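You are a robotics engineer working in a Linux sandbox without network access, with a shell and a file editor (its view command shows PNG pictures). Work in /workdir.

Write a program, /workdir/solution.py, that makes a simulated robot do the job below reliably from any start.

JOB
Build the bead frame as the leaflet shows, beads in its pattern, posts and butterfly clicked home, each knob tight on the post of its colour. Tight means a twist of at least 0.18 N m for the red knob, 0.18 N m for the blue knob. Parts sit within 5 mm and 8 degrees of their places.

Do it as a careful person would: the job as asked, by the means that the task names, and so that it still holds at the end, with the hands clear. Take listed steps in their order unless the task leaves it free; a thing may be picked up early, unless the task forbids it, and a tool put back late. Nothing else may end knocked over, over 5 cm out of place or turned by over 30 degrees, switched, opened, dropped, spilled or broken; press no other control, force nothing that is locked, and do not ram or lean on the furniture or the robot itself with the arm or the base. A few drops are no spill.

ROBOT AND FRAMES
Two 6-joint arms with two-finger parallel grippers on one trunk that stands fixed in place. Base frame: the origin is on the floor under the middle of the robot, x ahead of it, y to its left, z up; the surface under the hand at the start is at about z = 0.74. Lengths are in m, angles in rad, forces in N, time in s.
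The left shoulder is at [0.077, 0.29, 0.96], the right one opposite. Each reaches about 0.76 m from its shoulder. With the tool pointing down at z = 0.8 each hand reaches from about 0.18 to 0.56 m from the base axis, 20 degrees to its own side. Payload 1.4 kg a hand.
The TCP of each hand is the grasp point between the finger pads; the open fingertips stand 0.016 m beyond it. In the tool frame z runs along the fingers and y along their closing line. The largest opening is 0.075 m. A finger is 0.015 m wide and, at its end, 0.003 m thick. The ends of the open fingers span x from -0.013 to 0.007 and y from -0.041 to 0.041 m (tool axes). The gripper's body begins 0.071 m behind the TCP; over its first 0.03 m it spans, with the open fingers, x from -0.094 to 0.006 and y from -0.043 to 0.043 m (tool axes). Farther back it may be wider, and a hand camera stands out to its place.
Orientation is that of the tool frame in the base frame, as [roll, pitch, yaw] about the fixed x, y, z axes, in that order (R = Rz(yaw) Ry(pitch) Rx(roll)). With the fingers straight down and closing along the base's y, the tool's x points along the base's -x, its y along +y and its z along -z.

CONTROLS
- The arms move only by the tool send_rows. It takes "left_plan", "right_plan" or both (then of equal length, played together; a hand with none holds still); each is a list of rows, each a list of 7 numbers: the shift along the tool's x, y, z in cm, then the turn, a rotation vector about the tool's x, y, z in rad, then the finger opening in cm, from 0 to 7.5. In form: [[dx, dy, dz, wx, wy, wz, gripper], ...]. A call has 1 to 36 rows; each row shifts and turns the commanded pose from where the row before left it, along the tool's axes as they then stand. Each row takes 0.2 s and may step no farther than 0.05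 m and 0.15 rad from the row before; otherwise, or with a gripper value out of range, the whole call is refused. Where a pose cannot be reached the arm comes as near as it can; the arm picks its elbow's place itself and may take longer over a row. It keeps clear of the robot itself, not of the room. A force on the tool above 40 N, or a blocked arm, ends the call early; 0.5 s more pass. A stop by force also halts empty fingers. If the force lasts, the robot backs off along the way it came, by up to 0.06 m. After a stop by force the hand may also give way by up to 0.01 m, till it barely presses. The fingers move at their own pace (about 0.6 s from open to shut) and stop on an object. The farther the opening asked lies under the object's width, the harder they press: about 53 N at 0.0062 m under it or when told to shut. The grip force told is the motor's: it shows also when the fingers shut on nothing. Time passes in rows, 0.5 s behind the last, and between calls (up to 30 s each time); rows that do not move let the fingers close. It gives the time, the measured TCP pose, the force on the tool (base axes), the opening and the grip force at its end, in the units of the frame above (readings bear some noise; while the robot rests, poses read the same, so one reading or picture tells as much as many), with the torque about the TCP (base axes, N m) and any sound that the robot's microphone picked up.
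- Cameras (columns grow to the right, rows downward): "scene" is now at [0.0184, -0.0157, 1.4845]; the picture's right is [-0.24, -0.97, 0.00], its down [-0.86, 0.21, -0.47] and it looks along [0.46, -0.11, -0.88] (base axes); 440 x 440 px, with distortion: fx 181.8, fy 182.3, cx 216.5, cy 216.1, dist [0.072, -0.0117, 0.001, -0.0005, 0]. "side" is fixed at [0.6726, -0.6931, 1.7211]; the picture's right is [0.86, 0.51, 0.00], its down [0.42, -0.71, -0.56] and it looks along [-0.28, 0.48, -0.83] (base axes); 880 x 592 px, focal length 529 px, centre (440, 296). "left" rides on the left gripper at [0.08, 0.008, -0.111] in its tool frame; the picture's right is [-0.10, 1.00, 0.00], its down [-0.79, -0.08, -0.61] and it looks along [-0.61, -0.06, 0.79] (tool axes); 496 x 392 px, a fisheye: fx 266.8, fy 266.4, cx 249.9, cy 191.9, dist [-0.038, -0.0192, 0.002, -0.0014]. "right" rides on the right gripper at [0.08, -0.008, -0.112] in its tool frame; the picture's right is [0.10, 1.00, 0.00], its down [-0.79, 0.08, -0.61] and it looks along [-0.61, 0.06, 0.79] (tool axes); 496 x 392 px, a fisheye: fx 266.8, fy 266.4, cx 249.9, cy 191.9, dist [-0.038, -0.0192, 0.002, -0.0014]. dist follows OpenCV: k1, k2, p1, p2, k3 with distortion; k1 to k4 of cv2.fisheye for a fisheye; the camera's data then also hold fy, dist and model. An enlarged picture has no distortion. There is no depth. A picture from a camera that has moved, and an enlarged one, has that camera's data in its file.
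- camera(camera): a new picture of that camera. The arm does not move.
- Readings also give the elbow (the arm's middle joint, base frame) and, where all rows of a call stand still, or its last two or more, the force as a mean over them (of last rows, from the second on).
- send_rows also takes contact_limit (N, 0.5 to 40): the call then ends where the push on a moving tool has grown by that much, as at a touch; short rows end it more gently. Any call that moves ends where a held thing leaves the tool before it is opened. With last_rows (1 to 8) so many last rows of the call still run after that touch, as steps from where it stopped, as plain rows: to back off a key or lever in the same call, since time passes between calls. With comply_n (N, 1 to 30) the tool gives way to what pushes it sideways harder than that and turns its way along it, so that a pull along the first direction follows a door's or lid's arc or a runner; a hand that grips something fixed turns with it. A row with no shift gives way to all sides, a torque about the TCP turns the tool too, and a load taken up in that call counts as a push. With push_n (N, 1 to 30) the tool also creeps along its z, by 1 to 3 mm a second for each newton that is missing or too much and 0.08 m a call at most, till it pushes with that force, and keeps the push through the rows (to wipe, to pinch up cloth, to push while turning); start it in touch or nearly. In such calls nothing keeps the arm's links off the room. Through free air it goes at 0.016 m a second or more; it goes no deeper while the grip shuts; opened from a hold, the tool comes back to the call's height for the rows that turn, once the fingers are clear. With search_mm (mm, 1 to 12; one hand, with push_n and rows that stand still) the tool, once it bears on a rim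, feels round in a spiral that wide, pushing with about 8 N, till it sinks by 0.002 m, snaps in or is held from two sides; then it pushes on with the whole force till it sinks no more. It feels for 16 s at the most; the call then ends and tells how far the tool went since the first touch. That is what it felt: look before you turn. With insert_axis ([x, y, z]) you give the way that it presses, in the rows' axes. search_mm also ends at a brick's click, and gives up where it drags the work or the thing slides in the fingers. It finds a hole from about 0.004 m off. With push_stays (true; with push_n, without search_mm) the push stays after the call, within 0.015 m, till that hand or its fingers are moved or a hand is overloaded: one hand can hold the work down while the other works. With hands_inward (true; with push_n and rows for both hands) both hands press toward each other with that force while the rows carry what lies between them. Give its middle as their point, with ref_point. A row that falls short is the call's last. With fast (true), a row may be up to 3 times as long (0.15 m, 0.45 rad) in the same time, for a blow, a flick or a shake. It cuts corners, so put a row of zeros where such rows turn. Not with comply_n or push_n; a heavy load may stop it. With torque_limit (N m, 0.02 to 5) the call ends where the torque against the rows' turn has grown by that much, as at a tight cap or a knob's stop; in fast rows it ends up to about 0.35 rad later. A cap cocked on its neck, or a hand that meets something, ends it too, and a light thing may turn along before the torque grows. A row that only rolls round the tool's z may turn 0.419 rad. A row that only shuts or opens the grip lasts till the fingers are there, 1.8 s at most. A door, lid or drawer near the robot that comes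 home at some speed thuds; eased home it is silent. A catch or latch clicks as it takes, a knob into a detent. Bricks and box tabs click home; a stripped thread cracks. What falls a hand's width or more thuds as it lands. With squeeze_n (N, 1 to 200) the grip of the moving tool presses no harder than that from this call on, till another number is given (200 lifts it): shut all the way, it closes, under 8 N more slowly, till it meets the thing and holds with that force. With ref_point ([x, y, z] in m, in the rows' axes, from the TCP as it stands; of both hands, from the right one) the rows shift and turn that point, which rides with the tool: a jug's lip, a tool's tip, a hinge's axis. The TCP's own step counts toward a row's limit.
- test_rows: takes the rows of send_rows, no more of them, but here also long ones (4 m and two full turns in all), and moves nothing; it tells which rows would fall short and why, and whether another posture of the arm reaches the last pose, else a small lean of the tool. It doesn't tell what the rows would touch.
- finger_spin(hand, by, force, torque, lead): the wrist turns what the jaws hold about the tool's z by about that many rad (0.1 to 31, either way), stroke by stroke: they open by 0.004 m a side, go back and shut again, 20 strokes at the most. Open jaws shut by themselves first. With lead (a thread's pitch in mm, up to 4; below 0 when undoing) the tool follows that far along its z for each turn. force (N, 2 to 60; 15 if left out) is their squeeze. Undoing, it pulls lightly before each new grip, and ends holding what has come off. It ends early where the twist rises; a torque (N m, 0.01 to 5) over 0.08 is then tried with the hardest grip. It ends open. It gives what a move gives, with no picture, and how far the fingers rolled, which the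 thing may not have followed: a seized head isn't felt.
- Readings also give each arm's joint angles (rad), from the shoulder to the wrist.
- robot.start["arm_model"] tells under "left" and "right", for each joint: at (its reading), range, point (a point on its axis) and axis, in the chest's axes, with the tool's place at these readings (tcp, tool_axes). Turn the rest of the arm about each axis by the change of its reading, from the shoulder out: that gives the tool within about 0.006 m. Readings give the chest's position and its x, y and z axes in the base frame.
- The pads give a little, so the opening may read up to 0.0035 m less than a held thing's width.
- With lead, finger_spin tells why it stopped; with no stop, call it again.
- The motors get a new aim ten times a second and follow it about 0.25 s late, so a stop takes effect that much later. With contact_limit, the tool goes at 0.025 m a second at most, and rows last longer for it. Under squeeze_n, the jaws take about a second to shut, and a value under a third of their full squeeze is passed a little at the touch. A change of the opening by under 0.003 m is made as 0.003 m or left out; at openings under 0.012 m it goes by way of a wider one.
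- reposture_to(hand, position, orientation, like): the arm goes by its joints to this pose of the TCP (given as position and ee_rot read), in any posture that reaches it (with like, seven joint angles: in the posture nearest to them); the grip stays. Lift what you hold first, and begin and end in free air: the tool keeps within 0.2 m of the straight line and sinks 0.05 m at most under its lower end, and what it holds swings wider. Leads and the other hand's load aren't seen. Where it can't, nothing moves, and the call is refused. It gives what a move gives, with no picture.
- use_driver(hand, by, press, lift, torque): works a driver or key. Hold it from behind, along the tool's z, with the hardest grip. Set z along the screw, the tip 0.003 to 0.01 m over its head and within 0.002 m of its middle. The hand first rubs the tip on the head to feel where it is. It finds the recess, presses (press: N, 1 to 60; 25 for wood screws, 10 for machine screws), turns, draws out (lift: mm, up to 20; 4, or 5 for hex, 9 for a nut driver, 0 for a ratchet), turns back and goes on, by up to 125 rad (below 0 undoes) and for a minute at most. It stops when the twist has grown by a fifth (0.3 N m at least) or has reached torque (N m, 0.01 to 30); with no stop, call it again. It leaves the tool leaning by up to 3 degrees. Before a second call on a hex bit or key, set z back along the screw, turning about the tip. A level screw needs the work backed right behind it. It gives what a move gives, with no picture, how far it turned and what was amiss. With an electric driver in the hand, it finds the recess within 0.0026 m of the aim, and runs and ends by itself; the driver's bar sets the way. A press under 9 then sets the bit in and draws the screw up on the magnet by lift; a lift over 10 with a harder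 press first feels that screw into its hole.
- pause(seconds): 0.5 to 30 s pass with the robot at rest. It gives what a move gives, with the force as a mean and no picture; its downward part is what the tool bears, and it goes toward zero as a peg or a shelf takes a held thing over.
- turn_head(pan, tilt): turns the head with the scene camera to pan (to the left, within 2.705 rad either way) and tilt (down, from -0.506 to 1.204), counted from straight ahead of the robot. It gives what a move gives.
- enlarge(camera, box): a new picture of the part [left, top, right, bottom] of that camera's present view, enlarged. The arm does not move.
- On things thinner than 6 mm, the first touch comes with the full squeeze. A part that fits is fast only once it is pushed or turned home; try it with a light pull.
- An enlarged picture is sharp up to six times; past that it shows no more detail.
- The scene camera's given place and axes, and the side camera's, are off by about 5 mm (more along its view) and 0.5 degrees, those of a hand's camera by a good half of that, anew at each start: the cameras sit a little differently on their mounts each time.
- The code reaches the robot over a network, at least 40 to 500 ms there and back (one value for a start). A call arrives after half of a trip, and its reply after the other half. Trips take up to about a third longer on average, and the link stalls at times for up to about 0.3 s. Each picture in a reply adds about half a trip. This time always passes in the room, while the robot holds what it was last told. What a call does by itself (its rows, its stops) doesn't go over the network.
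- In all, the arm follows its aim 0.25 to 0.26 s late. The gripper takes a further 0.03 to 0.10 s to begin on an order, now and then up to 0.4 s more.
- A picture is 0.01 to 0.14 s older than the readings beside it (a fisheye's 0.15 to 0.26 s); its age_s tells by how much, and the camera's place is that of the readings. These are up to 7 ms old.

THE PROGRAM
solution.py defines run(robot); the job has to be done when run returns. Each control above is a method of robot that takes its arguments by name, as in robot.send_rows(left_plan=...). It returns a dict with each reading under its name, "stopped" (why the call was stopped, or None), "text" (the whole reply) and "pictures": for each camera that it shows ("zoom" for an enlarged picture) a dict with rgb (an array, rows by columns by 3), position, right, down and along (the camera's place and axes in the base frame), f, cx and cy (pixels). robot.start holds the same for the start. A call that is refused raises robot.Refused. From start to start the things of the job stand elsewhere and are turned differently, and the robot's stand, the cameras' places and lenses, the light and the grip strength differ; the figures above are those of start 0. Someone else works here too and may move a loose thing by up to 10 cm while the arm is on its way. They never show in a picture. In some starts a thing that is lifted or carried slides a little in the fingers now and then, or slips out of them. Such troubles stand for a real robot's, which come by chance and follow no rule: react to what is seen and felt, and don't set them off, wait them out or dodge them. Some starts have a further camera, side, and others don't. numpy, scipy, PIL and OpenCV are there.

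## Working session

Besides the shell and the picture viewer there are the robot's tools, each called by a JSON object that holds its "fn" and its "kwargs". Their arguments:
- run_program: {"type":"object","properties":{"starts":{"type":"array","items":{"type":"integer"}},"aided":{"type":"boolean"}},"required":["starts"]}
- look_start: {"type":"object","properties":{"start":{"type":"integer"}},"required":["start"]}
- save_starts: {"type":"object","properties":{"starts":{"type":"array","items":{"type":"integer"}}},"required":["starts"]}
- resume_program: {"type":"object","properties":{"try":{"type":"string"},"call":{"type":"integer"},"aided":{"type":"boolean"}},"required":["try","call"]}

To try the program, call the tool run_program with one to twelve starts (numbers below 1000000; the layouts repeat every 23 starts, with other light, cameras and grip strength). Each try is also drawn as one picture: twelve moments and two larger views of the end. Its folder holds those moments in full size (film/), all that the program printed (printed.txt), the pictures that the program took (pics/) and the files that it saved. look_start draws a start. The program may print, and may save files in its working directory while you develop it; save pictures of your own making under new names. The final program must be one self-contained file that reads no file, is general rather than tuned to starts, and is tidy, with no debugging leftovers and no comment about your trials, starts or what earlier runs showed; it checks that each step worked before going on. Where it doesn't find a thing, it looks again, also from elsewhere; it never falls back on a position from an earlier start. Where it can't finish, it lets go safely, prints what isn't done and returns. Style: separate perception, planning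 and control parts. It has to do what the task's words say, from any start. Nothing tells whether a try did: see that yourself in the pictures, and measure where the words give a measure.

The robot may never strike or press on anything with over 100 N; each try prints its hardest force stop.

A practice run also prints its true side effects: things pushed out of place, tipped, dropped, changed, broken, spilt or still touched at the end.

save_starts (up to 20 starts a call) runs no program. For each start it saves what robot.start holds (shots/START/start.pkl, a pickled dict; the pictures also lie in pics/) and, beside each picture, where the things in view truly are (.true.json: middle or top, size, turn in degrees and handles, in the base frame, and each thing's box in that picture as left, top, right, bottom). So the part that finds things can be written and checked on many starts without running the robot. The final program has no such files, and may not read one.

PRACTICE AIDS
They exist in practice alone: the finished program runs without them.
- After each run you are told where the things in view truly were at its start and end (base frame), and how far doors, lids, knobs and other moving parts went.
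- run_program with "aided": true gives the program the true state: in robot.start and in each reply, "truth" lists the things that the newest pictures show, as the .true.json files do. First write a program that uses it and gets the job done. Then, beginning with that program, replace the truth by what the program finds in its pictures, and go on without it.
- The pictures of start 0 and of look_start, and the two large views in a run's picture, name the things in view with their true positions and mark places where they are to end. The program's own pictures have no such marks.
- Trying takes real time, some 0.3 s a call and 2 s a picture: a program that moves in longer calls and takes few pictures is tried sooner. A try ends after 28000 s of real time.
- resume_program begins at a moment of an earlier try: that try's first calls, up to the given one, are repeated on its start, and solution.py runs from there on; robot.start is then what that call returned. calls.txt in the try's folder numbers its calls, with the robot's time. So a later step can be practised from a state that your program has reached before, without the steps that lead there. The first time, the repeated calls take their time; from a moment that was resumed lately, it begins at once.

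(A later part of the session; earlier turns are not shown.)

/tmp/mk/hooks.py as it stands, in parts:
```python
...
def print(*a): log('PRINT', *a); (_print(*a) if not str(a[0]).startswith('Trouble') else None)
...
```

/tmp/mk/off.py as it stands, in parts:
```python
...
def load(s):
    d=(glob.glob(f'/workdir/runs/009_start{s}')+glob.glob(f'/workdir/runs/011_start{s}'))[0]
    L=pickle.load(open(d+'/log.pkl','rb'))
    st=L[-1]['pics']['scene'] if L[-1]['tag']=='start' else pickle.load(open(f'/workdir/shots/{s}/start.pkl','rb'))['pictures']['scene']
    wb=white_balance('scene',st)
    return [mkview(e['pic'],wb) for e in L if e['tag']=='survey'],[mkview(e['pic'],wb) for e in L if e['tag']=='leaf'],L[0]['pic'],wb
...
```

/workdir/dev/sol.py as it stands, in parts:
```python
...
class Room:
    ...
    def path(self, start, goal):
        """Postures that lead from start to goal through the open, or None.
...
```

```bash
cd /workdir; sed -n 275,418p src/f_planning.py; cat src/a_geometry.py | sed -n 1,200p
```

```text
        """The best direct way to bring the thing to the goal, or None."""
        options = []
        tools = self.thing.pose @ self.grasps
        for hand in hands:
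            costs = self.costs + slant_cost(tools)
            usable = np.flatnonzero(np.isfinite(costs))
            costs[usable] += np.maximum(*(strain(self.models[hand], raised(tools[usable], h))
                                          for h in (0, lift_height(self.thing))))
            usable = usable[np.isfinite(costs[usable])]
            totals = costs[usable, None] + self.end_costs(hand, self.grasps[usable], goal)
            options += [(totals[i, j], hand, usable[i], j) for i, j in zip(*np.nonzero(np.isfinite(totals)))]
        best, spent = None, len(self.taking) + len(self.placing)
        for cost, hand, index, j in sorted(options):
            work = len(self.taking) + len(self.placing) - spent
            if best and (cost + 25 * max(0, goal.slide - 0.04) > best.cost - 0.1 or work > effort / 3) or work > effort:
                break
            cost += self.taking_cost(hand, index)
            if cost < (best.cost if best else np.inf):
                cost += self.descent(hand, self.grasps[index], self.widths[index], goal.poses[j], goal)[0]
                if cost < (best.cost if best else np.inf):
                    best = Transfer(cost, hand, self.thing, self.grasps[index], self.widths[index], goal.poses[j])
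        return best

    def best_end(self, hand, grasp, width, goal):
        """The goal's pose that suits a thing already held by this grasp, or None."""
        costs = self.end_costs(hand, grasp[None], goal)[0]
        totals = [(costs[j] + self.descent(hand, grasp, width, goal.poses[j], goal)[0], j)
                  for j in np.argsort(costs)[:16] if costs[j] < np.inf]
        return goal.poses[min(totals)[1]] if totals and min(totals)[0] < np.inf else None


HOVER = 0.008                            # a part waits this far above the place where it first touches
RAIL_SEAT = BASE_TOP - TENON + POST_TOP
ROD_TOP = BASE_TOP - ROD_DEPTH + ROD_LENGTH
KNOB_REACH = 0.355                       # from the shoulder, for a hand that points straight down on a knob


class Step:
    """One part to build in, with its seat on the base.

    depth: how far it goes down from its first touch. short: how far above its seat a light push leaves it.
    slide and slant are those of its goal.
    """

    def __init__(self, kind, x, z, depth, short=0.0, slide=0.0, slant=70 * DEG):
        self.kind, self.seat, self.depth, self.short = kind, shift(x, 0, z), depth, short
        self.slide, self.slant, self.clicks = slide, slant, kind.endswith(("post", "butterfly"))
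        self.part, self.clicked, self.setbacks = None, False, 0

    def goal(self, base):
        return Goal(base @ self.seat @ SHAPES[self.kind].twins, self.depth + HOVER, self.slide, self.slant)


def building_steps(pattern):
    """The leaflet's steps in their order."""
    steps = [Step("rod", x, BASE_TOP - ROD_DEPTH, ROD_DEPTH) for x in ROD_PLACES]
    for layer, kinds in enumerate(pattern):
        z = BASE_TOP + layer * BEAD_HEIGHT
        steps += [Step(kind, x, z, ROD_TOP - z, slide=ROD_TOP - z - 0.025) for kind, x in zip(kinds, ROD_PLACES)]
    steps += [Step(colour + " post", x, BASE_TOP - TENON, TENON, 0.001) for colour, x in POST_PLACES.items()]
    steps += [Step("rail", 0, RAIL_SEAT, STUD_TOP - POST_TOP)]
    steps += [Step(colour + " knob", x, RAIL_SEAT + RAIL_HEIGHT, STUD_TOP - POST_TOP - RAIL_HEIGHT, 0.0075, slant=3 * DEG)
              for colour, x in POST_PLACES.items()]
    return steps + [Step("butterfly", 0, RAIL_SEAT + RAIL_HEIGHT - PEG, PEG, 0.001, slant=33 * DEG)]


def frame_before(step, steps, site):
    """The parts that stand on the site when the step's turn comes."""
    return [Thing("base", site)] + [Thing(done.kind, site @ done.seat) for done in steps[:steps.index(step)]]


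KNOB_GRASP = frame(Z * 0.022, DOWN)


def about_knob(knob, yaws):
    """Tool poses that hold the knob from above at these yaws."""
    return np.array([flat(*knob.pose[:2, 3], yaw, knob.pose[2, 3]) @ KNOB_GRASP for yaw in yaws])


def stroke(model, knob, tool, way):
    """Tool poses about the knob, from the tool's yaw to the end of the wrist's range; way is -1 for clockwise."""
    poses = about_knob(knob, heading(tool @ inverse(KNOB_GRASP)) + way * np.arange(0, 4.6, 0.06))
    joints = model.solve(poses)
    roll = joints[:, 5] * np.sign(np.median(np.diff(joints[:, 5])))
    others = model.slack(np.c_[joints[:, :5], np.zeros(len(joints))])
    return poses[:max(1, int(np.cumprod((roll < JOINT_RANGE[5, 1] - 0.2) & (others > 0.03)).sum()))]


def reaches(models, points):
    """The level distances of points from the left and the right shoulder."""
    return np.stack([model.reach(points) for model in models.values()], -1)


class Floor:
    """A map of how far each cell of the table is from each thing, and from the table's edge."""

    def __init__(self, things, table):
        self.things, self.table = things, table
        self.distances = [self.distance_map(thing) for thing in things]

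    @staticmethod
    def cells(points):
        return (points[..., :2] - MAP_CORNER) / CELL

    def distance_map(self, thing):
        free = np.ones(MAP_SIZE[::-1], np.float32)
        for pose, solid in thing.bodies():
            hull = cv2.convexHull(self.cells(apply(pose, solid.corners)).astype(np.float32))
            paint(MAP_SIZE, hull[:, 0], 0, free)
        return cv2.distanceTransform(free.astype(np.uint8), cv2.DIST_L2, 5) * CELL

    @staticmethod
    def footprints(shape, poses):
        sparse = shape.skin[np.unique(np.round(apply(poses[0], shape.skin)[:, :2] / 0.012), axis=0, return_index=True)[1]]
        return apply(poses, sparse)[..., :2]

    def distances_to(self, shape, poses):
        """For each pose of the shape, its distance from each thing."""
        cells = np.round(self.cells(self.footprints(shape, poses))).astype(int)
        column, row = np.moveaxis(np.clip(cells, 0, np.array(MAP_SIZE) - 1), -1, 0)
        return np.array([distance[row, column].min(1) for distance in self.distances]).T

    def room(self, shape, poses):
        """For each pose of the shape: its distance from each thing, and from the table's edge."""
        points = self.footprints(shape, poses)
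        return self.distances_to(shape, poses), np.minimum(points - self.table[0], self.table[1] - points).min((1, 2))


def building_sites(models, base, things, table):
    """Poses for the base from which the arms can do every step, the best first, each with the things in its way."""
    others = [thing for thing in things if thing is not base]
    poses = np.array([flat(x, y, yaw * DEG) for yaw in (90, 75, 105, 60, 120) for x in np.arange(0.28, 0.401, 0.01)
                      for y in np.arange(-0.34, 0.341, 0.015)])
    poses = poses @ turn(Z * np.pi * (base.pose[1, 0] < 0))
    floor = Floor(others, table)
    room, edge = floor.room(base.shape, poses)
    fixed = np.array([thing.kind in ("stand", "leaflet") or thing.kind in STAND_DEPTH for thing in others])
    in_way = (room < np.where(fixed, 0.015, 0.020)) | (floor.room(SHAPES["rail"], poses)[0] < 0.06) & ~fixed
    posts = reaches(models, apply(poses, np.outer(list(POST_PLACES.values()), X)))
    rods = reaches(models, apply(poses, np.outer(ROD_PLACES, X))).max(1)
    costs = in_way.sum(1) + 2 * np.abs(poses[:, 0, 0]) + 30 * np.clip(posts.min(2).max(1) - 0.325, 0, 1)
    costs += 40 * np.clip(0.035 - edge, 0, 1) + 40 * np.clip(0.05 - room[:, fixed].min(1), 0, 1)
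    for thing in others:
        taking = reaches(models, thing.centre)
"""Builds the bead frame with a two-armed robot.

The file has these parts: geometry, the shapes of the parts, the model of the robot,
perception, planning, control, and the job itself.
"""
import functools
import itertools

import cv2
import numpy as np
from scipy.linalg import eigh
from scipy.optimize import least_squares
from scipy.sparse.csgraph import dijkstra
from scipy.spatial import ConvexHull
from scipy.spatial.transform import Rotation

# ======================================================================================
# Geometry. A pose is a 4 x 4 matrix; lengths are in metres and angles in radians.
# ======================================================================================

TABLE = 0.74
X, Y, Z = np.eye(3)
DEG = np.pi / 180


def frame(position=(0, 0, 0), axes=np.eye(3)):
    pose = np.eye(4)
    pose[:3, :3] = axes
    pose[:3, 3] = position
    return pose


def shift(x=0.0, y=0.0, z=0.0):
    return frame((x, y, z))


def turn(vector):
    return frame(axes=cv2.Rodrigues(np.asarray(vector, float))[0])


def flat(x, y, yaw, z=TABLE):
    """An upright pose."""
    return shift(x, y, z) @ turn(Z * yaw)


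def inverse(pose):
    return frame(-pose[:3, :3].T @ pose[:3, 3], pose[:3, :3].T)


def apply(pose, points):
    return points @ np.swapaxes(pose[..., :3, :3], -1, -2) + (
        pose[:3, 3] if pose.ndim == 2 else pose[..., None, :3, 3])


def rotation_vector(axes):
    return Rotation.from_matrix(axes).as_rotvec()


def nudged(pose, step):
    """The pose shifted by step[:3] and turned about its origin by step[3:], in outer axes."""
    return frame(pose[:3, 3] + step[:3], turn(step[3:])[:3, :3] @ pose[:3, :3])


def difference(pose, origin):
    """The step that nudges origin to pose."""
    return np.r_[pose[:3, 3] - origin[:3, 3], rotation_vector(pose[:3, :3] @ origin[:3, :3].T)]


def gap(a, b):
    """The distance and the angle between two poses."""
    step = difference(a, b)
    return np.linalg.norm(step[:3]), np.linalg.norm(step[3:])


def between(a, b, count):
    """Evenly spaced poses after a, ending at b."""
    step = difference(b, a)
    return np.array([nudged(a, step * (i + 1) / count) for i in range(count)])


def unit(vector):
    return vector / np.linalg.norm(vector, axis=-1, keepdims=True)


def heading(pose):
    return np.arctan2(pose[1, 0], pose[0, 0])


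def level(pose):
    """The upright pose on the table under this one."""
    return flat(*pose[:2, 3], heading(pose))


def lean(pose):
    return np.arccos(np.clip(pose[2, 2], -1, 1))


FACETS = unit(np.array([d for d in itertools.product((1, 0, -1), repeat=3) if d > (0, 0, 0)], float))


class Solid:
    """A convex body: exact corners for outlines, and 26 bounding planes for distances and rays."""

    def __init__(self, corners, colour=None):
        self.corners = np.asarray(corners, float)
        self.colour = colour
        reach = self.corners @ FACETS.T
        self.low, self.high = reach.min(0), reach.max(0)
        self.bounds = np.array(list(itertools.product(*zip(self.corners.min(0), self.corners.max(0)))))

    def distance(self, points):
        reach = points @ FACETS.T
        return np.maximum(reach - self.high, self.low - reach).max(-1)

    def hides(self, eye, points, grow):
        start, run = FACETS @ eye, (points - eye) @ FACETS.T + 1e-12
        a, b = (self.low - grow - start) / run, (self.high + grow - start) / run
        enter, leave = np.minimum(a, b).max(1), np.maximum(a, b).min(1)
        return (enter < leave) & (enter < 1) & (leave > 0)


def block(centre, size, colour=None, rounding=0.0):
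    signs = np.array(list(itertools.product((-1, 1), repeat=3)))
    bulge = rounding * FACETS[(FACETS >= 0).all(1)] if rounding else np.zeros((1, 3))
    return Solid(np.vstack([centre + s * (np.array(size) / 2 - rounding + bulge) for s in signs]), colour)


def turned(profile, colour=None, centre=(0, 0, 0), sides=40):
    """A body of revolution about z; the profile lists (radius, height)."""
    angles = np.arange(sides) * 2 * np.pi / sides
    rings = [np.c_[r * np.cos(angles), r * np.sin(angles), np.full(sides, z)] for r, z in profile]
    return Solid(np.vstack(rings) + centre, colour)


def skin(solids, spacing):
    """Points on the surface of the solids, about one for each cell of the given size."""
    points = [solid.corners for solid in solids]
    for solid in solids:
        for triangle in solid.corners[ConvexHull(solid.corners).simplices]:
            n = int(1.5 * np.linalg.norm(triangle - np.roll(triangle, 1, 0), axis=1).max() / spacing) + 1
            i, j = np.triu_indices(n + 1)
            points.append(np.c_[i, j - i, n - j] / n @ triangle)
    points = np.vstack(points)
    return points[np.unique(np.round(points / spacing), axis=0, return_index=True)[1]]
```

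```bash
cd /workdir; cat dev/ed.py; cat runs/051_start215/printed.txt; wc -l runs/051_start215/calls.txt; ls shots | head -40 | tr '\n' ' '; cat dev/mock.py
```

```text
def sub(f,a,b,n=1):
    s=open(f).read(); assert s.count(a)>=1,(f,a); open(f,'w').write(s.replace(a,b,n))
def between(f,a,b,new):
    s=open(f).read(); i=s.index(a); j=s.index(b,i) if b else len(s); open(f,'w').write(s[:i]+new+s[j:])
A,B,C,D,E,P,G,H,J=['/workdir/src/'+n+'.py' for n in 'a_geometry b_parts c_robot d_vision e_survey f_planning g_control h_workshop i_job'.split()]
Trouble: a pose is out of the right arm's reach.
Trouble: the right arm was held up on its way.
Trouble: a pose is out of the right arm's reach.
Trouble: no rail is within reach.
Trouble: no rail is within reach.
Trouble: no rail is within reach.
Trouble: no rail is within reach.
Trouble: no rail is within reach.
Trouble: no rail is within reach.
Giving up: the same step has failed again and again.
Not built in: rail, red knob, blue knob, butterfly.
814 runs/051_start215/calls.txt
0 1 10 11 12 13 14 15 16 17 18 19 2 20 21 22 3 4 5 6 7 8 9 """kinematic mock of the whole job: mock.py [-e SEED] [-j JITTER] [-v] layouts"""
from scenes import *
import sol,argparse,traceback,builtins
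ap=argparse.ArgumentParser();ap.add_argument('-e',type=int,default=0);ap.add_argument('-j',type=float,default=0);ap.add_argument('-v',action='store_true')
ap.add_argument('-m',type=int,default=0);ap.add_argument('-n',default='');ap.add_argument('-q',action='store_true');ap.add_argument('-r',action='store_true');ap.add_argument('-d',default='');ap.add_argument('-4',dest='j4',type=float);ap.add_argument('L',nargs='*',type=int);A=ap.parse_args()
PAT=[['ball','cube','drum'],['drum','ball','cube'],['cube','drum','ball']]
START=pickle.load(open('/workdir/shots/0/start.pkl','rb'));OUT=[];sol.log=lambda *a:None;sol.mm=lambda d:'';sol.traceback=traceback
class R:
    start=START
    class Refused(Exception): pass
def say(*a):
    s=' '.join(map(str,a));OUT.append('!'+s.replace('Trouble: ',''))
sol.print=say
def send(s,commands,**o):
    s.command=s.reading=commands[-1];s.width=s.opening if s.opening else getattr(s,'next_width',0)
    if s.load: s.load.thing.pose=s.pose@s.load.pose
    return {'stopped':None,s.hand+'_moment':[0,0,1]}
Arm.send=send
def seen(w,name,solids,pose,others):
    if name=='scene': return 99
    c=w.cameras;cam=c.pose(name);P=apply(pose,np.vstack([s.bounds for s in solids]));ray=unit(unit(P-cam[:3,3]).mean(0))
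    half=np.clip(np.arccos((unit(P-cam[:3,3])@ray).min())*.8+.014/np.linalg.norm(P.mean(0)-cam[:3,3]),42/267,196/267)
    x=unit(np.cross(cam[:3,1],ray));ax=np.c_[x,np.cross(ray,x),ray]
    v=View(np.zeros((496,496,3)),248/np.tan(half),(248,248),frame(cam[:3,3],ax),c.blinds(name));o=outline(v,[(pose,s) for s in solids],others+v.blinds)[0]
    return int((unit(o-cam[:3,3])@cam[:3,2]>np.cos(60*DEG)).sum()/1.5) if len(o) else 0
def measure(w,name,solids,pose,others,*a,**k):
    n=seen(w,name,solids,pose,others)
    k=next((k for k,s in SHAPES.items() if solids[0] is s.solids[0]),'?')
    if n<10 and sys._getframe(2).f_code.co_name!='aim_at_rod': OUT.append(f'(blind {k} {sys._getframe(2).f_code.co_name})')
    return pose if n>=10 else None
Workshop.measure=measure;Workshop.refine=lambda w,name,solids,pose,*a,**k:pose
Workshop.hangs=lambda *a:False;R.pause=lambda **k:None;Workshop.head_views=lambda w,t:[1];Workshop.calibrate=lambda w,n:None
Workshop.look_again=lambda w:[w.park(a) for a in w.arms.values()]
def desc(p):
    t0=p.thing.pose@p.grasp;return f"{p.thing.kind.split()[-1][:4]}:{p.hand[0].upper()}{np.degrees(np.arccos(-t0[2,2])):.0f}"
_take=Workshop.take
def take(w,p): w.arms[p.hand].next_width=p.width-.0015;OUT.append(desc(p));return _take(w,p)
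Workshop.take=take
_put=Workshop.put_down
def put(w,a,p): OUT.append(f'~({p[0,3]:.2f},{p[1,3]:.2f},{lean(p)/DEG:.0f})');return _put(w,a,p)
Workshop.put_down=put
_dn=Workshop.rake_into_reach
def dn(w,t):
    for a in w.arms.values(): a.next_width=a.next_width if a.load else 0
    OUT.append(f'DRAG {t.kind} r{reaches(w.models,t.centre).min():.3f}');return _dn(w,t)
Workshop.rake_into_reach=dn
def bear(w,aim,height,force=5): aim.arm.glide(aim.tool(max(height,aim.step.short)))
Job.bear_down=bear;Job.lay_on=Job.plug_in;Job.click_home=Workshop.make_sure=lambda *a:True;Job.reclaim=lambda *a:None
def screw(w,arm,step):
    for _ in range(2): w.grip_knob(arm,step.part);T=stroke(arm.model,step.part,arm.pose,-1);arm.glide(*T[::2])
    if len(T)<40: OUT.append(f'!short stroke {len(T)}')
    arm.fingers(.05);w.back_away(arm,.03);step.part.seat=step.seat;w.set_base(w.base.pose)
Job.screw_tight=screw
_go=Workshop.go
def go(w,arm,j):
    t=time.time();_go(w,arm,j)
    if time.time()-t>5: OUT.append(f'(slow path {time.time()-t:.0f})')
Workshop.go=go
def drop(w,kind,rng):
    """lays a loose part of this kind down somewhere near its way"""
    t=w.loose(kind)[0];fl=Floor(w.others(t),w.table)
    for _ in range(500):
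        u=rng.uniform();p=flat(*(u*t.centre[:2]+(1-u)*w.base.pose[:2,3]+rng.normal(size=2)*.04),rng.uniform(0,7))@t.shape.rests[rng.integers(len(t.shape.rests)>1,len(t.shape.rests))]
        r,e=fl.room(t.shape,p[None])
        if r.min()>.006 and e[0]>0: t.pose=p;OUT.append(f'DROP {kind} {t.centre[:2].round(2)} {lean(p)/DEG:.0f}');return
def mock(s):
    OUT.clear();rng=np.random.default_rng([s,A.e]);w=Job(R);t0=time.time()
    for h,a in w.arms.items():
        e=ArmModel.EXPECTED.copy()
        if A.e: e[:6]=np.clip(rng.normal(size=6),-2,2)*np.array([.3,.3,.4,2.6,1.5,1.8])*DEG
        if A.r: e=next((v[h] for k,v in list(pickle.load(open('/tmp/errs.pkl','rb')).items())[::-1] if k%23==s),e)
        if A.j4 is not None: e[3]=A.j4*DEG
        a.model.set_errors(e);a.reading=a.command=a.model.reading(PARKED.copy())
    def survey():
        w.things,w.table=scene(s);w.pattern=PAT;w.base=w.loose('base')[0]
        if A.j:
            d=frame(np.r_[rng.normal(size=2)*A.j*(0.5,1),0])
            for t in w.things: t.pose=d@t.pose
            w.table=w.table+d[:2,3]
        for t in rng.permutation([t for t in w.things if t.kind not in ('stand','leaflet') and not in_stand(t)])[:A.m]:
            fl=Floor(w.others(t),w.table)
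            for _ in range(100):
                a=rng.uniform(0,7);p=shift(*rng.uniform(.04,.1)*np.array([np.cos(a),np.sin(a)]))@t.pose;r,e=fl.room(t.shape,p[None])
                if r.min()>.012 and e[0]>0.01: t.pose=p;OUT.append(f'MOVED {t.kind} {t.centre[:2].round(2)}');break
        if A.n:
            k,x,y,yaw=A.n.split(',');t=w.loose(k)[0];t.pose=flat(float(x),float(y),float(yaw)*DEG)
            for o in w.others(t):
                if Floor([o],w.table).distances_to(t.shape,t.pose[None]).min()<.005: print('overlaps',o.kind)
    w.survey=survey
    if A.q:
        _bb=w.build
        def quick(step):
            if any(step.kind.endswith(k) for k in A.d.split(',')) and len(w.loose(step.kind))==1: return _bb(step)
            t=min(w.loose(step.kind),key=lambda t:-reaches(w.models,t.centre).min());t.seat=step.seat;step.part=t;w.set_base(w.base.pose)
        w.build=quick
    if A.d:
        _b=w.build;todo=A.d.split(',')
        def build(step):
            k=next((k for k in todo if step.kind.endswith(k)),None)
            if k and len(w.loose(step.kind))==1: todo.remove(k);drop(w,step.kind,rng)
            try: _b(step)
            except Trouble:
                if A.q and step.setbacks>-1 and (n:=OUT.count('X'))>=0:
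                    OUT.append(str(sys.exc_info()[1])[:40]);OUT.append('X');w.recover()
                    if n%2==1: arm=w.holder();t=arm.load.thing if arm else w.loose(step.kind)[0];[setattr(a,'load',None) for a in w.arms.values()];t.seat=step.seat;w.set_base(w.base.pose);OUT.append('!GAVEUP '+step.kind);return
                raise
        w.build=build
    ok='OK'
    try: w.do()
    except Trouble: ok='FAILED at '+(w.steps[w.done].kind if w.steps else '')
    if A.v: print(' '.join(OUT))
    odd=[o for o in OUT if o[0] in '!(D'];odd=[f'{o} x{odd.count(o)}' if odd.count(o)>1 else o for o in dict.fromkeys(odd)]
    print(s,ok,[round(m.shift[0]*1000) for m in w.models.values()],f"site({w.base.pose[0,3]:.2f},{w.base.pose[1,3]:.2f},{heading(w.base.pose)/DEG:.0f})",'moves',sum(o[0]=='~' for o in OUT),odd,f'{time.time()-t0:.0f}s',flush=True)
    return w
if __name__=='__main__':
    for s in A.L or range(23): mock(s)
```

View /workdir/runs/051_start215/film.png

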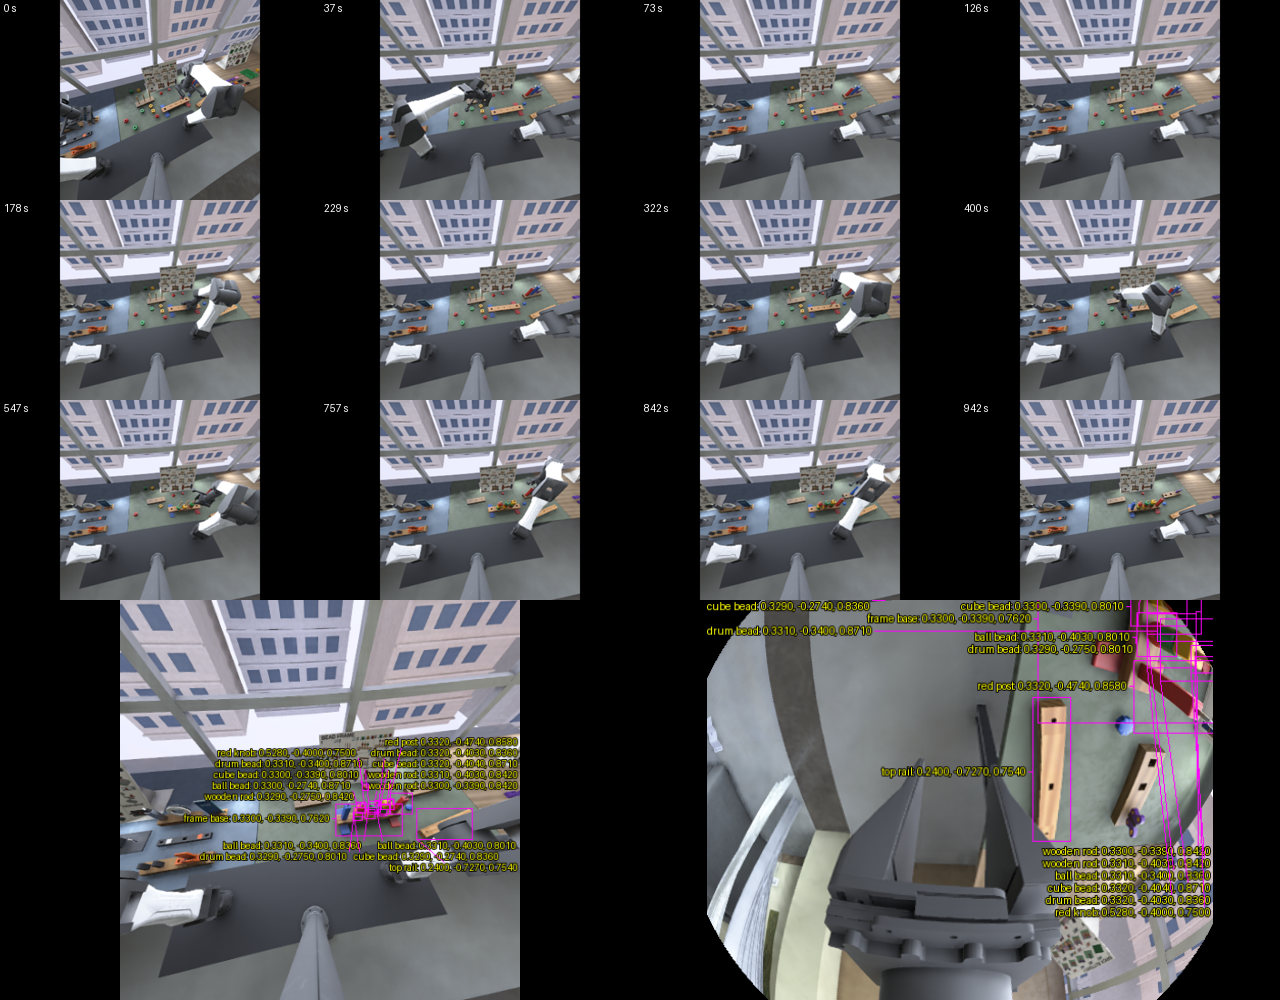

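```bash
cd /workdir; python3 - <<'E'
import json,glob
for f in glob.glob('shots/8/pics/*scene*.true.json')+glob.glob('shots/8/*.true.json'):
    d=json.load(open(f)); 
    for t in (d if isinstance(d,list) else d.get('things',d)): 
        if 'rail' in str(t) or 'base' in str(t): print(f,t)
E
grep -h "plan .* rail\|calibrated" runs/0*_start169/log.txt | cut -c1-260; cat dev/scenes.py; cd dev; PYTHONPATH=.:$PYTHONPATH timeout 300 python3 mock.py -r -v -q -d rail 8 | cut -c1-900;  PYTHONPATH=.:$PYTHONPATH timeout 300 python3 mock.py -r -v -n rail,0.24,-0.727,104 8 | cut -c1-1200
```

```text
shots/8/pics/000_scene.true.json {'name': 'frame base', 'centre': [0.299, -0.36, 0.762], 'size': [0.34, 0.15, 0.044], 'yaw': 93.0, 'tilt': 0, 'foot_top_z': [0.74, 0.784], 'box': [220, 188, 300, 243]}
shots/8/pics/000_scene.true.json {'name': 'top rail', 'centre': [0.24, -0.727, 0.754], 'size': [0.316, 0.04, 0.028], 'yaw': 104.0, 'tilt': 0, 'foot_top_z': [0.74, 0.768]}
[110 223s]   calibrated 21 ('left', [0.0, -0.6, -0.1, 0.3, -0.6, 0.5], [3.0, 3.0, -3.0]) ('right', [0.9, 0.1, 0.5, -1.3, 3.0, -4.0], [-1.0, 6.0, 1.0])
[66 106s]   calibrated 13 ('left', [-0.0, -0.8, 0.1, 0.2, -0.6, 0.4], [4.0, 3.0, -4.0]) ('right', [0.7, -0.3, 0.1, -0.7, 2.8, -4.2], [1.0, 7.0, -1.0])
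[177 297s]   calibrated 20 ('left', [-0.0, -0.7, 0.0, 0.2, -0.6, 0.4], [3.0, 3.0, -3.0]) ('right', [0.7, -0.0, 0.4, -1.3, 3.0, -4.3], [-0.0, 7.0, 1.0])
[827 1026s]   plan right rail [ 0.239 -0.725  0.754] slant 10 cost 1.2 to [ 0.328 -0.337  0.912]
from off import *
NAMES={'frame base':'base','wooden rod':'rod','ball bead':'ball','cube bead':'cube','drum bead':'drum','top rail':'rail','red post':'red post','red knob':'red knob'}
def scene(s):
    """things of layout s from the truth, plus leaflet/table/blue knob from the survey"""
    found,table,pat=pickle.load(open(f'/tmp/scene{s}.pkl','rb'))
    T=[Thing(k,p) for k,p in found if k in('leaflet','blue knob')]
    for t in truth(s):
        T.append(Thing(NAMES[t['name']],flat(*t['centre'][:2],t['yaw']*DEG,t['foot_top_z'][0])))
    rods=[t for t in T if t.kind=='rod']
    if len(rods)==3:
        c=np.mean([r.pose[:3,3] for r in rods],0);d=rods[0].pose[:3,3]-rods[1].pose[:3,3]
        T.append(Thing('stand',flat(c[0],c[1],np.arctan2(d[1],d[0]))))
    for p in [t for t in T if t.kind=='red post']:
        S=flat(*p.pose[:2,3],heading(p.pose))@shift(0.08)
        T+=[Thing('stand',S),Thing('blue post',S@shift(-0.018,0,0.008)),Thing('butterfly',S@shift(0.06,0,STAND_TOP-PEG))]
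    for k,n in KIT.items():
        if sum(t.kind==k for t in T)<n:
            T=[t for t in T if t.kind!=k]+[Thing(kk,p) for kk,p in found if kk==k]
    return T,table
base:R10 ~(0.33,-0.34,0) DROP rail [ 0.25 -0.65] 180 rail:R0 ~(0.28,0.04,180) rail:L0 ~(0.28,0.04,180) rail:L0 ~(0.28,0.04,180) rail:L0 ~(0.28,0.04,180) no rail can be brought to its place X !no rail can be brought to its place. rail:L0 ~(0.28,0.04,180) rail:L0 ~(0.28,0.04,180) rail:L0 ~(0.28,0.04,180) rail:L0 ~(0.28,0.04,180) no rail can be brought to its place X !GAVEUP rail
8 OK [6, 1] site(0.33,-0.34,90) moves 9 ['DROP rail [ 0.25 -0.65] 180', '!no rail can be brought to its place.', '!GAVEUP rail'] 45s
base:R10 ~(0.33,-0.34,0) rod:R0 rod:R10 rod:R15 ball:R5 cube:R5 drum:R5 drum:R10 ball:R5 cube:R5 cube:R40 drum:R55 ball:R15 post:R30 post:R40 rail:R10 knob:R10 ~(0.28,-0.04,0) knob:R0 knob:R0 butt:R50 ~(0.30,-0.58,0) butt:R10
8 OK [6, 1] site(0.33,-0.34,90) moves 3 [] 32s
```

```bash
cd /workdir; cat > /tmp/pl.py <<'E'
import json,glob,os,sys
run,a,b=sys.argv[1],int(sys.argv[2]),int(sys.argv[3])
last=None;out=[]
for f in sorted(glob.glob(f'/workdir/runs/{run}/pics/*.json'),key=lambda f:int(os.path.basename(f).split('_')[0])):
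    n=int(os.path.basename(f).split('_')[0])
    if a<=n<=b:
        d=json.load(open(f)); p=[round(x,2) for x in d['position']]
        if p!=last: out.append([p,[]]); last=p
        out[-1][1].append(n)
for p,ns in out: print(ns[0],'-',ns[-1],p,end=' | ')
E
python3 /tmp/pl.py 051_start215 700 2000; echo; python3 - <<'E'
L=[l.split() for l in open('/workdir/runs/051_start215/calls.txt')]
t0=0;s=''
for l in L:
    if not l[0].isdigit(): continue
    t=float(l[1])
    if int(l[0])>690: s+=f"{l[0]}:{l[3][:4]}{t-t0:.1f} " if l[3]!='enlarge' or t-t0>1 else '.'
    t0=t
print(s)
E
```

```text
700 - 701 [0.24, -0.38, 1.11] | 705 - 712 [0.03, -0.01, 1.49] | 713 - 715 [0.23, -0.37, 1.11] | 718 - 721 [0.2, -0.52, 0.99] | 722 - 722 [0.03, -0.01, 1.49] | 723 - 724 [0.2, -0.52, 0.99] | 726 - 729 [0.19, -0.53, 0.95] | 730 - 730 [0.03, -0.01, 1.49] | 731 - 732 [0.19, -0.53, 0.95] | 735 - 738 [0.19, -0.48, 0.94] | 740 - 740 [0.19, -0.48, 0.93] | 753 - 757 [0.15, -0.48, 0.93] | 760 - 760 [0.39, -0.54, 1.01] | 763 - 765 [0.43, -0.56, 0.99] | 772 - 779 [0.03, -0.01, 1.49] | 780 - 781 [0.22, -0.36, 1.11] | 783 - 787 [0.4, -0.34, 1.0] | 788 - 788 [0.03, -0.01, 1.49] | 789 - 790 [0.4, -0.34, 1.0] | 793 - 798 [0.33, -0.34, 0.99] | 800 - 801 [0.33, -0.33, 0.98] | 815 - 820 [0.33, -0.36, 0.99] | 823 - 863 [0.03, -0.01, 1.49] | 
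691:send1.0 .693:send1.1 .695:send3.8 696:send1.6 697:send1.5 698:send1.7 699:send1.4 700:send1.7 701:send1.3 702:send1.9 703:send1.7 704:send1.7 705:send1.1 706:send1.7 .....712:send1.2 713:send3.6 .715:send1.7 ...719:send1.4 720:send0.9 721:send1.0 722:send0.9 723:send1.1 724:send5.2 ........733:enla2.4 .735:send6.7 ........744:send1.9 745:send0.9 ...749:send1.2 ..752:send1.2 ..755:send4.1 756:send1.5 757:send1.4 758:send1.7 759:send1.3 760:send1.7 761:send1.4 762:send1.7 763:send1.5 764:send1.8 765:send1.1 766:send1.6 ......773:send4.1 774:send6.7 ........783:enla5.5 .......791:enla5.7 .......799:enla5.3 .......807:enla4.8 .......
```

```bash
cd /workdir; cat src/e_survey.py; cat dev/off.py
```

```text
# ======================================================================================
# Perception: finding the table, the leaflet and the parts in a view from above.
# ======================================================================================

CELL = 0.003
MAP_CORNER, MAP_SIZE = np.array([0.09, -1.02]), (280, 560)        # columns run along x, rows along y
LOOKING_DOWN = np.c_[-Y, -X, -Z]


def top_view(views, pixel=0.0012):
    """Joins views into one that looks straight down on the table."""
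    eye = views[0].eye
    far = MAP_CORNER + np.array(MAP_SIZE) * CELL + (0.15, 0.1)
    size = tuple(int(n) for n in ((far - MAP_CORNER + (0, 0.1)) / pixel)[::-1])
    return stitch(views, LOOKING_DOWN, (eye[2] - TABLE) / pixel, ((far - eye[:2]) / pixel)[::-1], size)


def map_points(height):
    x, y = np.meshgrid(*(corner + CELL * np.arange(n) for corner, n in zip(MAP_CORNER, MAP_SIZE)))
    return np.stack([x, y, np.full(x.shape, height)], -1)


def level_map(view, image, height):
    """The image, laid out on the level plane at this height."""
    return sample(image, view.pixels(map_points(height)))


def find_table(view):
    """The lowest and highest x and y of the table top, from its long straight edges. Its far edge is out of reach."""
    xs, ys = (corner + CELL * np.arange(n) for corner, n in zip(MAP_CORNER, MAP_SIZE))
    shade, seen = np.log(level_map(view, view.rgb, TABLE) + 8), level_map(view, view.valid, TABLE) > 0.99
    by_y, by_x = (np.linalg.norm(np.gradient(shade, axis=axis), axis=2) * seen for axis in (0, 1))
    sides = np.percentile(by_y[:, (xs > 0.27) & (xs < 0.8)], 40, axis=1)
    right, left = ys[np.argmax(sides * (ys < -0.35))], ys[np.argmax(sides * (ys > 0.1))]
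    front = np.median(by_x[np.abs(ys + 0.1) < 0.4], axis=0)
    return np.array([(xs[np.argmax(front * (xs > 0.15) * (xs < 0.35))], right), (xs[-1], left)])


def on_table(points, table):
    return ((points[..., :2] > table[0]) & (points[..., :2] < table[1])).all(-1)


def rating(view, thing, others, fit):
    """From about 0 to 1: how well the thing at its pose explains the view."""
    colour, visible = colour_match(view, thing, others)
    return fit.support * min(1.0, colour / 0.8) * min(1.0, 0.5 + 1.5 * visible, fit.seen / 12) + 0.15 * (
        hole_match(view, thing, others) - bool(thing.shape.holes)) / 2


def lying_doubt(pose, shape, place, yaw):
    return spread(pose, (place, place, 0.002), (0.01, 0.01, yaw), pivot=apply(pose, shape.centre))


def grounded(pose, guess, shape, eye):
    """A fitted pose, slid along the line of sight to the height of the guess, and with the guess's tilt."""
    centre, height = apply(pose, shape.centre), apply(guess, shape.centre)[2]
    axes = turn(Z * difference(pose, guess)[5])[:3, :3] @ guess[:3, :3]
    return frame(eye + (centre - eye) * (height - eye[2]) / (centre[2] - eye[2]), axes) @ frame(-shape.centre)


def right_way_round(view, kind, pose, others):
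    """The pose of a thing on the table, turned end for end if the colours of its ends say so."""
    def merit(pose):
        colour, visible = colour_match(view, Thing(kind, pose), others, SHAPES[kind].ends)
        return (colour - 0.25) * visible

    return max((pose, pose @ SHAPES[kind].reversal), key=merit)


def guesses_on_table(view, kind, rests, known, table):
    """Poses on the table at which the kind's colour fills its footprint and ends around it."""
    shape, guesses = SHAPES[kind], []
    colour = shape.solids[0].colour
    covered = np.max([view.tint(other) for other in TINTS if other != colour], axis=0)
    evidence = np.maximum(view.tint(colour), 0.3 * covered)
    for body in bodies_of(known) + view.blinds:
        paint(view.size, view.silhouette(*body), 0.0 if body[1].colour in (colour, None) else 0.3, evidence)
    places = map_points(TABLE)[..., :2]
    for rest in rests:
        corners = apply(rest, np.vstack([solid.corners for solid in shape.solids if solid.colour == colour]))
        low, high = corners[:, 2].min(), corners[:, 2].max()
        filled = np.min([level_map(view, evidence, TABLE + low + (high - low) * t) for t in (0.2, 0.5, 0.8)], axis=0)
        filled = filled * on_table(places, table)
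        half = int(np.linalg.norm(corners[:, :2], axis=1).max() / CELL) + 5
        oblong = np.ptp(corners[:, 0]) > 1.5 * np.ptp(corners[:, 1])
        yaws = np.linspace(0, np.pi, min(2 * half, 60), endpoint=False) if oblong else np.zeros(1)
        merits = []
        for yaw in yaws:
            footprint = cv2.convexHull((apply(turn(Z * yaw), corners)[:, :2] / CELL + half).astype(np.float32))
            inside = paint(np.full(2, 2 * half + 1), footprint[:, 0], 1)
            rim = cv2.dilate(inside, np.ones((7, 7))) - cv2.dilate(inside, np.ones((3, 3)))
            merits.append(cv2.filter2D(filled, -1, inside / inside.sum() - rim / rim.sum(), borderType=cv2.BORDER_CONSTANT))
        merit = np.max(merits, axis=0) * on_table(places, table)
        for _ in range(KIT[kind] + 3):
            row, column = np.unravel_index(np.argmax(merit), merit.shape)
            if merit[row, column] < 0.25:
                break
            yaw = yaws[np.argmax([layer[row, column] for layer in merits])]
            if oblong:
                turns = (0, np.pi) if len(shape.twins) < 48 else (0,)
            elif rest[2, 2] ** 2 > 0.5:
                turns = np.arange(3 if shape.order < 24 else 1) * 120 * DEG / shape.order
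            else:
                turns = np.arange(0, 180 if len(shape.twins) > shape.order else 360, 30) * DEG
            guesses += [flat(*places[row, column], yaw + extra) @ rest for extra in turns]
            cv2.circle(merit, (int(column), int(row)), max(8, half // 3), 0, -1)
            footprint = (apply(guesses[-1] @ inverse(rest), corners)[:, :2] - MAP_CORNER) / CELL
            paint(MAP_SIZE, cv2.convexHull(footprint.astype(np.float32))[:, 0], 0, merit)
    return guesses


def guesses_in_stands(view, kind, known):
    """Upright poses along the middle of the stands at which the kind's colour shows."""
    guesses = []
    for stand in (thing for thing in known if thing.kind == "stand"):
        poses = [stand.pose @ shift(x, 0, STAND_TOP - STAND_DEPTH[kind]) for x in np.arange(-0.09, 0.091, 0.005)]
        merits = np.array([colour_match(view, Thing(kind, pose))[0] for pose in poses])
        for _ in range(KIT[kind]):
            best = np.argmax(np.convolve(merits, (0.3, 1, 0.3), "same"))
            if merits[best] > 0.4:
                guesses.append(poses[best])
            merits[max(0, best - 6):best + 7] = 0
    return guesses


def overlaps(thing, others, depth=0.007):
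    points = apply(thing.pose, thing.shape.skin)
    return any(solid.distance(apply(inverse(pose), points)).min() < -depth for pose, solid in bodies_of(others))


def find_kind(view, kind, count, known, table, fallen=False, least=0.5):
    """Up to count things of this kind in the view, other than the known ones; with fallen, in any rest."""
    shape, others, rated = SHAPES[kind], bodies_of(known), []
    rests = [rest for rest in shape.rests if fallen or lean(rest) == 0 and kind not in STAND_DEPTH]
    apart = [thing for thing in known if kind != "stand" or thing.kind not in STAND_DEPTH]
    guesses = [(pose, apart, 0.05 * (lean(pose) == 0)) for pose in guesses_on_table(view, kind, rests, known, table)]
    if kind in STAND_DEPTH:
        apart = [thing for thing in known if thing.kind != "stand"]
        guesses += [(pose, apart, 0.05 if kind == "rod" else 0.2) for pose in guesses_in_stands(view, kind, known)]
    for pose, apart, likelihood in guesses:
        fit = fit_outline([view], shape.solids, pose, lying_doubt(pose, shape, 0.005, 0.3), others, view.reach(pose))
        thing = Thing(kind, fit.pose)
        if fit.support > 0.3 and on_table(thing.centre, table) and not overlaps(thing, apart):
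            thing.merit = rating(view, thing, others, fit) + likelihood
            thing.pose = grounded(fit.pose, pose, shape, view.eye)
            if shape.ends and not in_stand(thing):
                thing.pose = right_way_round(view, kind, thing.pose, others)
            thing.sure = not fallen
            rated.append(thing)
    found = []
    for thing in sorted(rated, key=lambda thing: -thing.merit):
        if thing.merit > least and len(found) < count and not overlaps(thing, found) and all(
                np.linalg.norm(thing.centre - other.centre) > 0.012 for other in found):
            found.append(thing)
    return found


def still_there(view, thing, others):
    """Whether the view does not speak against a known thing; it is measured anew if it shows well."""
    shape, others = thing.shape, bodies_of(others)
    fit = fit_outline([view], shape.solids, thing.pose, lying_doubt(thing.pose, shape, 0.004, 0.1), others, 5.0)
    colour, visible = colour_match(view, thing, others)
    if rating(view, Thing(thing.kind, fit.pose), others, fit) > 0.55 and visible > 0.5:
        thing.pose = grounded(fit.pose, thing.pose, shape, view.eye)
        return True
    return visible < 0.15 or colour > 0.6 and (fit.support > 0.45 or fit.seen < 12)


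def find_frame(view, solids, pose, others, table):
    """The pose of the base with the solids built on it, sought first where it was and then farther off; or None."""
    def guesses():
        yield level(pose), 0.004
        for angle in (0, 12, -12, 24, -24, 36, -36):
            yield level(pose) @ turn(Z * angle * DEG), 0.04
        for guess in guesses_on_table(view, "base", SHAPES["base"].rests, others, table):
            yield guess, 0.02

    best = None
    for start, place in guesses():
        fit = locate([view], solids, start, spread(start, (place, place, 0.001), (0.002, 0.002, 0.12)), bodies_of(others))
        best = fit if best is None or fit.merit > best.merit else best
        if best.merit > 0.75:
            break
    return right_way_round(view, "base", level(best.pose), bodies_of(others)) if best.merit > 0.5 else None


def find_kit(view, known, table, fallen=False):
    """The known things, and as many of the kit's other parts as the view shows."""
    things = list(known)
    for least in (0.25, 0.5):
        for kind, count in KIT.items():
            things = [thing for thing in things if thing in known or thing.kind != kind or thing.merit > 0.8]
            missing = count - sum(thing.kind == kind for thing in things)
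            if missing:
                things += find_kind(view, kind, missing, things, table, fallen, least if kind == "stand" else 0.5)
    return things


# Marks that every leaflet has, in millimetres from its upper left corner: (left, top, right, bottom, darkness).
LEAFLET_MARKS = (
    [(13, 6, 90, 24, 0.55), (100, 6, 196, 24, 0.55), (263, 205, 344, 214, 0.35), (268, 243, 405, 263, 0.55),
     (272, 223, 291, 283, 0.75), (381, 223, 401, 283, 0.75), (146, 214, 155, 259, 0.8), (214, 224, 223, 269, 0.8),
     (163, 231, 206, 262, 0.55), (176, 212, 193, 224, 0.6), (47, 236, 69, 253, 0.6)]
    + [(x, y, x + 7, y + 14, 0.6) for x in (10, 111, 212, 313) for y in (31, 118)] + [(10, 205, 17, 219, 0.6)]
    + [(8, y - 1, 412, y + 1, 0.2) for y in (30, 116, 203, 290)]
    + [(x - 1, 30, x + 1, y, 0.2) for x, y in ((8.5, 290), (109, 290), (210, 203), (311, 203), (411.5, 290))]
    + [(259.5, 203, 261.5, 290, 0.2)])
LEAFLET_BARS = [((15, 71), (102, 86), 11), ((143, 222), (225, 233), 9), ((140, 261), (228, 273), 11),
                ((230, 143), (290, 152), 7)]
# Where the beads are drawn, by layer and rod: in the finished frame, and in the step that adds them.
LEAFLET_BEADS = np.array([[[(168.5, 256.5), (184.5, 259.5), (200.5, 262.0)],
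                           [(168.5, 248.0), (184.5, 250.5), (200.5, 253.0)],
                           [(168.5, 239.0), (184.5, 241.0), (200.5, 243.5)]],
                          [[(244.5, 69.0), (260.0, 72.0), (276.0, 74.0)],
                           [(346.0, 61.0), (361.5, 63.0), (377.0, 66.0)],
                           [(43.5, 146.0), (58.0, 147.0), (72.5, 149.0)]]])


def leaflet_template():
    ink = np.zeros((297, 420), np.float32)
    for left, top, right, bottom, darkness in LEAFLET_MARKS:
        ink[int(top):int(bottom), int(left):int(right)] = darkness
    for start, end, thickness in LEAFLET_BARS:
        cv2.line(ink, start, end, 0.7, thickness)
    return ink


def sheet_picture(view, image, pose, step, margin=0.0):
    """The image on the leaflet's plane, step metres to the pixel, with a margin at either side."""
    corner = (0, SHEET[0] / 2 + margin - step / 2, SHEET[1] - step / 2, 1)
    plane = (inverse(view.pose) @ pose @ SHEET_POSE)[:3] @ np.c_[(0, -step, 0, 0), (0, 0, -step, 0), corner]
    size = round((SHEET[0] + 2 * margin) / step), round(SHEET[1] / step)
    return cv2.warpPerspective(image, view.lens @ plane, size, flags=cv2.INTER_LINEAR | cv2.WARP_INVERSE_MAP)


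def ink_of(view, width):
    """How much darker each pixel is than the paper around it."""
    grey = view.rgb.mean(2)
    paper = cv2.morphologyEx(grey, cv2.MORPH_CLOSE, np.ones((width, width)))
    return 1 - (grey + 1) / (paper + 1)


def find_leaflet(view):
    """The leaflet's pose, and how well its print matches there."""
    ink = ink_of(view, int(0.04 * view.focal))
    blurred = cv2.GaussianBlur(ink, (0, 0), 0.002 * view.focal)
    template = cv2.resize(leaflet_template(), (70, 50), interpolation=cv2.INTER_AREA)
    best = (-1, None)
    for yaw, distance in itertools.product(np.arange(-32, 33, 4) * DEG, np.arange(0.45, 0.86, 0.008)):
        pose = turn(Z * yaw) @ flat(distance, 0, 0)
        strip = sheet_picture(view, blurred, pose, 0.006, 0.6)
        strip[:, ::2] += 0.03                                   # so that blank stretches match nothing
        match = cv2.matchTemplate(strip, template, cv2.TM_CCOEFF_NORMED)[0]
        if match.max() > best[0]:
            best = match.max(), pose @ shift(y=0.6 - 0.006 * np.argmax(match))
    return best[1], best[0]


def read_pattern(view, pose):
    """The kinds of the beads by layer and rod, or None if the print is unclear; also the refined pose."""
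    template = cv2.GaussianBlur(leaflet_template(), (0, 0), 1.5)
    ink = cv2.GaussianBlur(ink_of(view, int(0.04 * view.focal)), (0, 0), 0.0012 * view.focal)

    def placed(step):
        return nudged(pose, np.r_[step[:3], 0, 0, step[3] * 4])

    def mismatch(step):
        seen = sheet_picture(view, ink, placed(step), 0.001)
        return np.r_[(seen - template)[::2, ::2].ravel(), 100 * step[2]]

    pose = placed(least_squares(lambda x: mismatch(x - 1), np.ones(4), diff_step=5e-4, max_nfev=15, x_scale=0.01).x - 1)
    sheet = sheet_picture(view, view.rgb, pose, 0.001)
    votes = np.zeros(LEAFLET_BEADS.shape[:3] + (3,))
    for index in np.ndindex(*votes.shape[:3]):
        u, v = np.round(LEAFLET_BEADS[index]).astype(int)
        around = sheet[v - 25:v + 26, u - 25:u + 26].reshape(-1, 3)
        paper = around[around.sum(1) > np.percentile(around.sum(1), 80)].mean(0) + 1
        x, y = chroma(sheet[v - 2:v + 3, u - 3:u + 4] / paper * 150)
        for k, hue in enumerate(np.array([-3, 42, 135]) * DEG):
            votes[index][k] = np.mean((np.cos(np.arctan2(y, x) - hue) > np.cos((22, 22, 45)[k] * DEG))
                                      * (np.hypot(x, y) > 0.06))
    votes = votes.sum(0)
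    kinds = np.array(list(BEAD_COLOURS))[votes.argmax(-1)]
    ranked = np.sort(votes, -1)
    clear = (ranked[..., 2] - ranked[..., 1]).min() > 0.4 and all((kinds == kind).sum() == 3 for kind in BEAD_COLOURS)
    return (kinds.tolist() if clear else None), pose
import os;os.environ['OMP_NUM_THREADS']='1';os.environ['OPENBLAS_NUM_THREADS']='1'
from sol import *
import pickle,time,json,glob,sys
from mont import mont
np.set_printoptions(precision=4,suppress=True,linewidth=200)
def mkview(p,wb): return View(p['rgb']*wb,p['f'],(p['cx']-.5,p['cy']-.5),given_pose(p))
def load(s):
    d=(glob.glob(f'/workdir/runs/009_start{s}')+glob.glob(f'/workdir/runs/011_start{s}'))[0]
    L=pickle.load(open(d+'/log.pkl','rb'))
    st=L[-1]['pics']['scene'] if L[-1]['tag']=='start' else pickle.load(open(f'/workdir/shots/{s}/start.pkl','rb'))['pictures']['scene']
    wb=white_balance('scene',st)
    return [mkview(e['pic'],wb) for e in L if e['tag']=='survey'],[mkview(e['pic'],wb) for e in L if e['tag']=='leaf'],L[0]['pic'],wb
def truth(s):
    th={}
    for f in glob.glob(f'/workdir/shots/{s%23}/pics/*.true.json'):
        for t in json.load(open(f))['things']: th[(t['name'],tuple(t['centre']))]=t
    return list(th.values())
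def draw(view,things,k=1):
    im=np.ascontiguousarray(np.clip(view.rgb,0,255).astype(np.uint8))
    if k!=1: im=cv2.resize(im,None,fx=k,fy=k)
    for t in things:
        for b in (t.bodies() if isinstance(t,Thing) else [t]):
            cv2.polylines(im,[np.round(((np.clip(view.silhouette(*b),-3000,3000)+.5)*k-.5)*8).astype(np.int32)],True,(0,255,255),1,cv2.LINE_AA,3)
    return im
```

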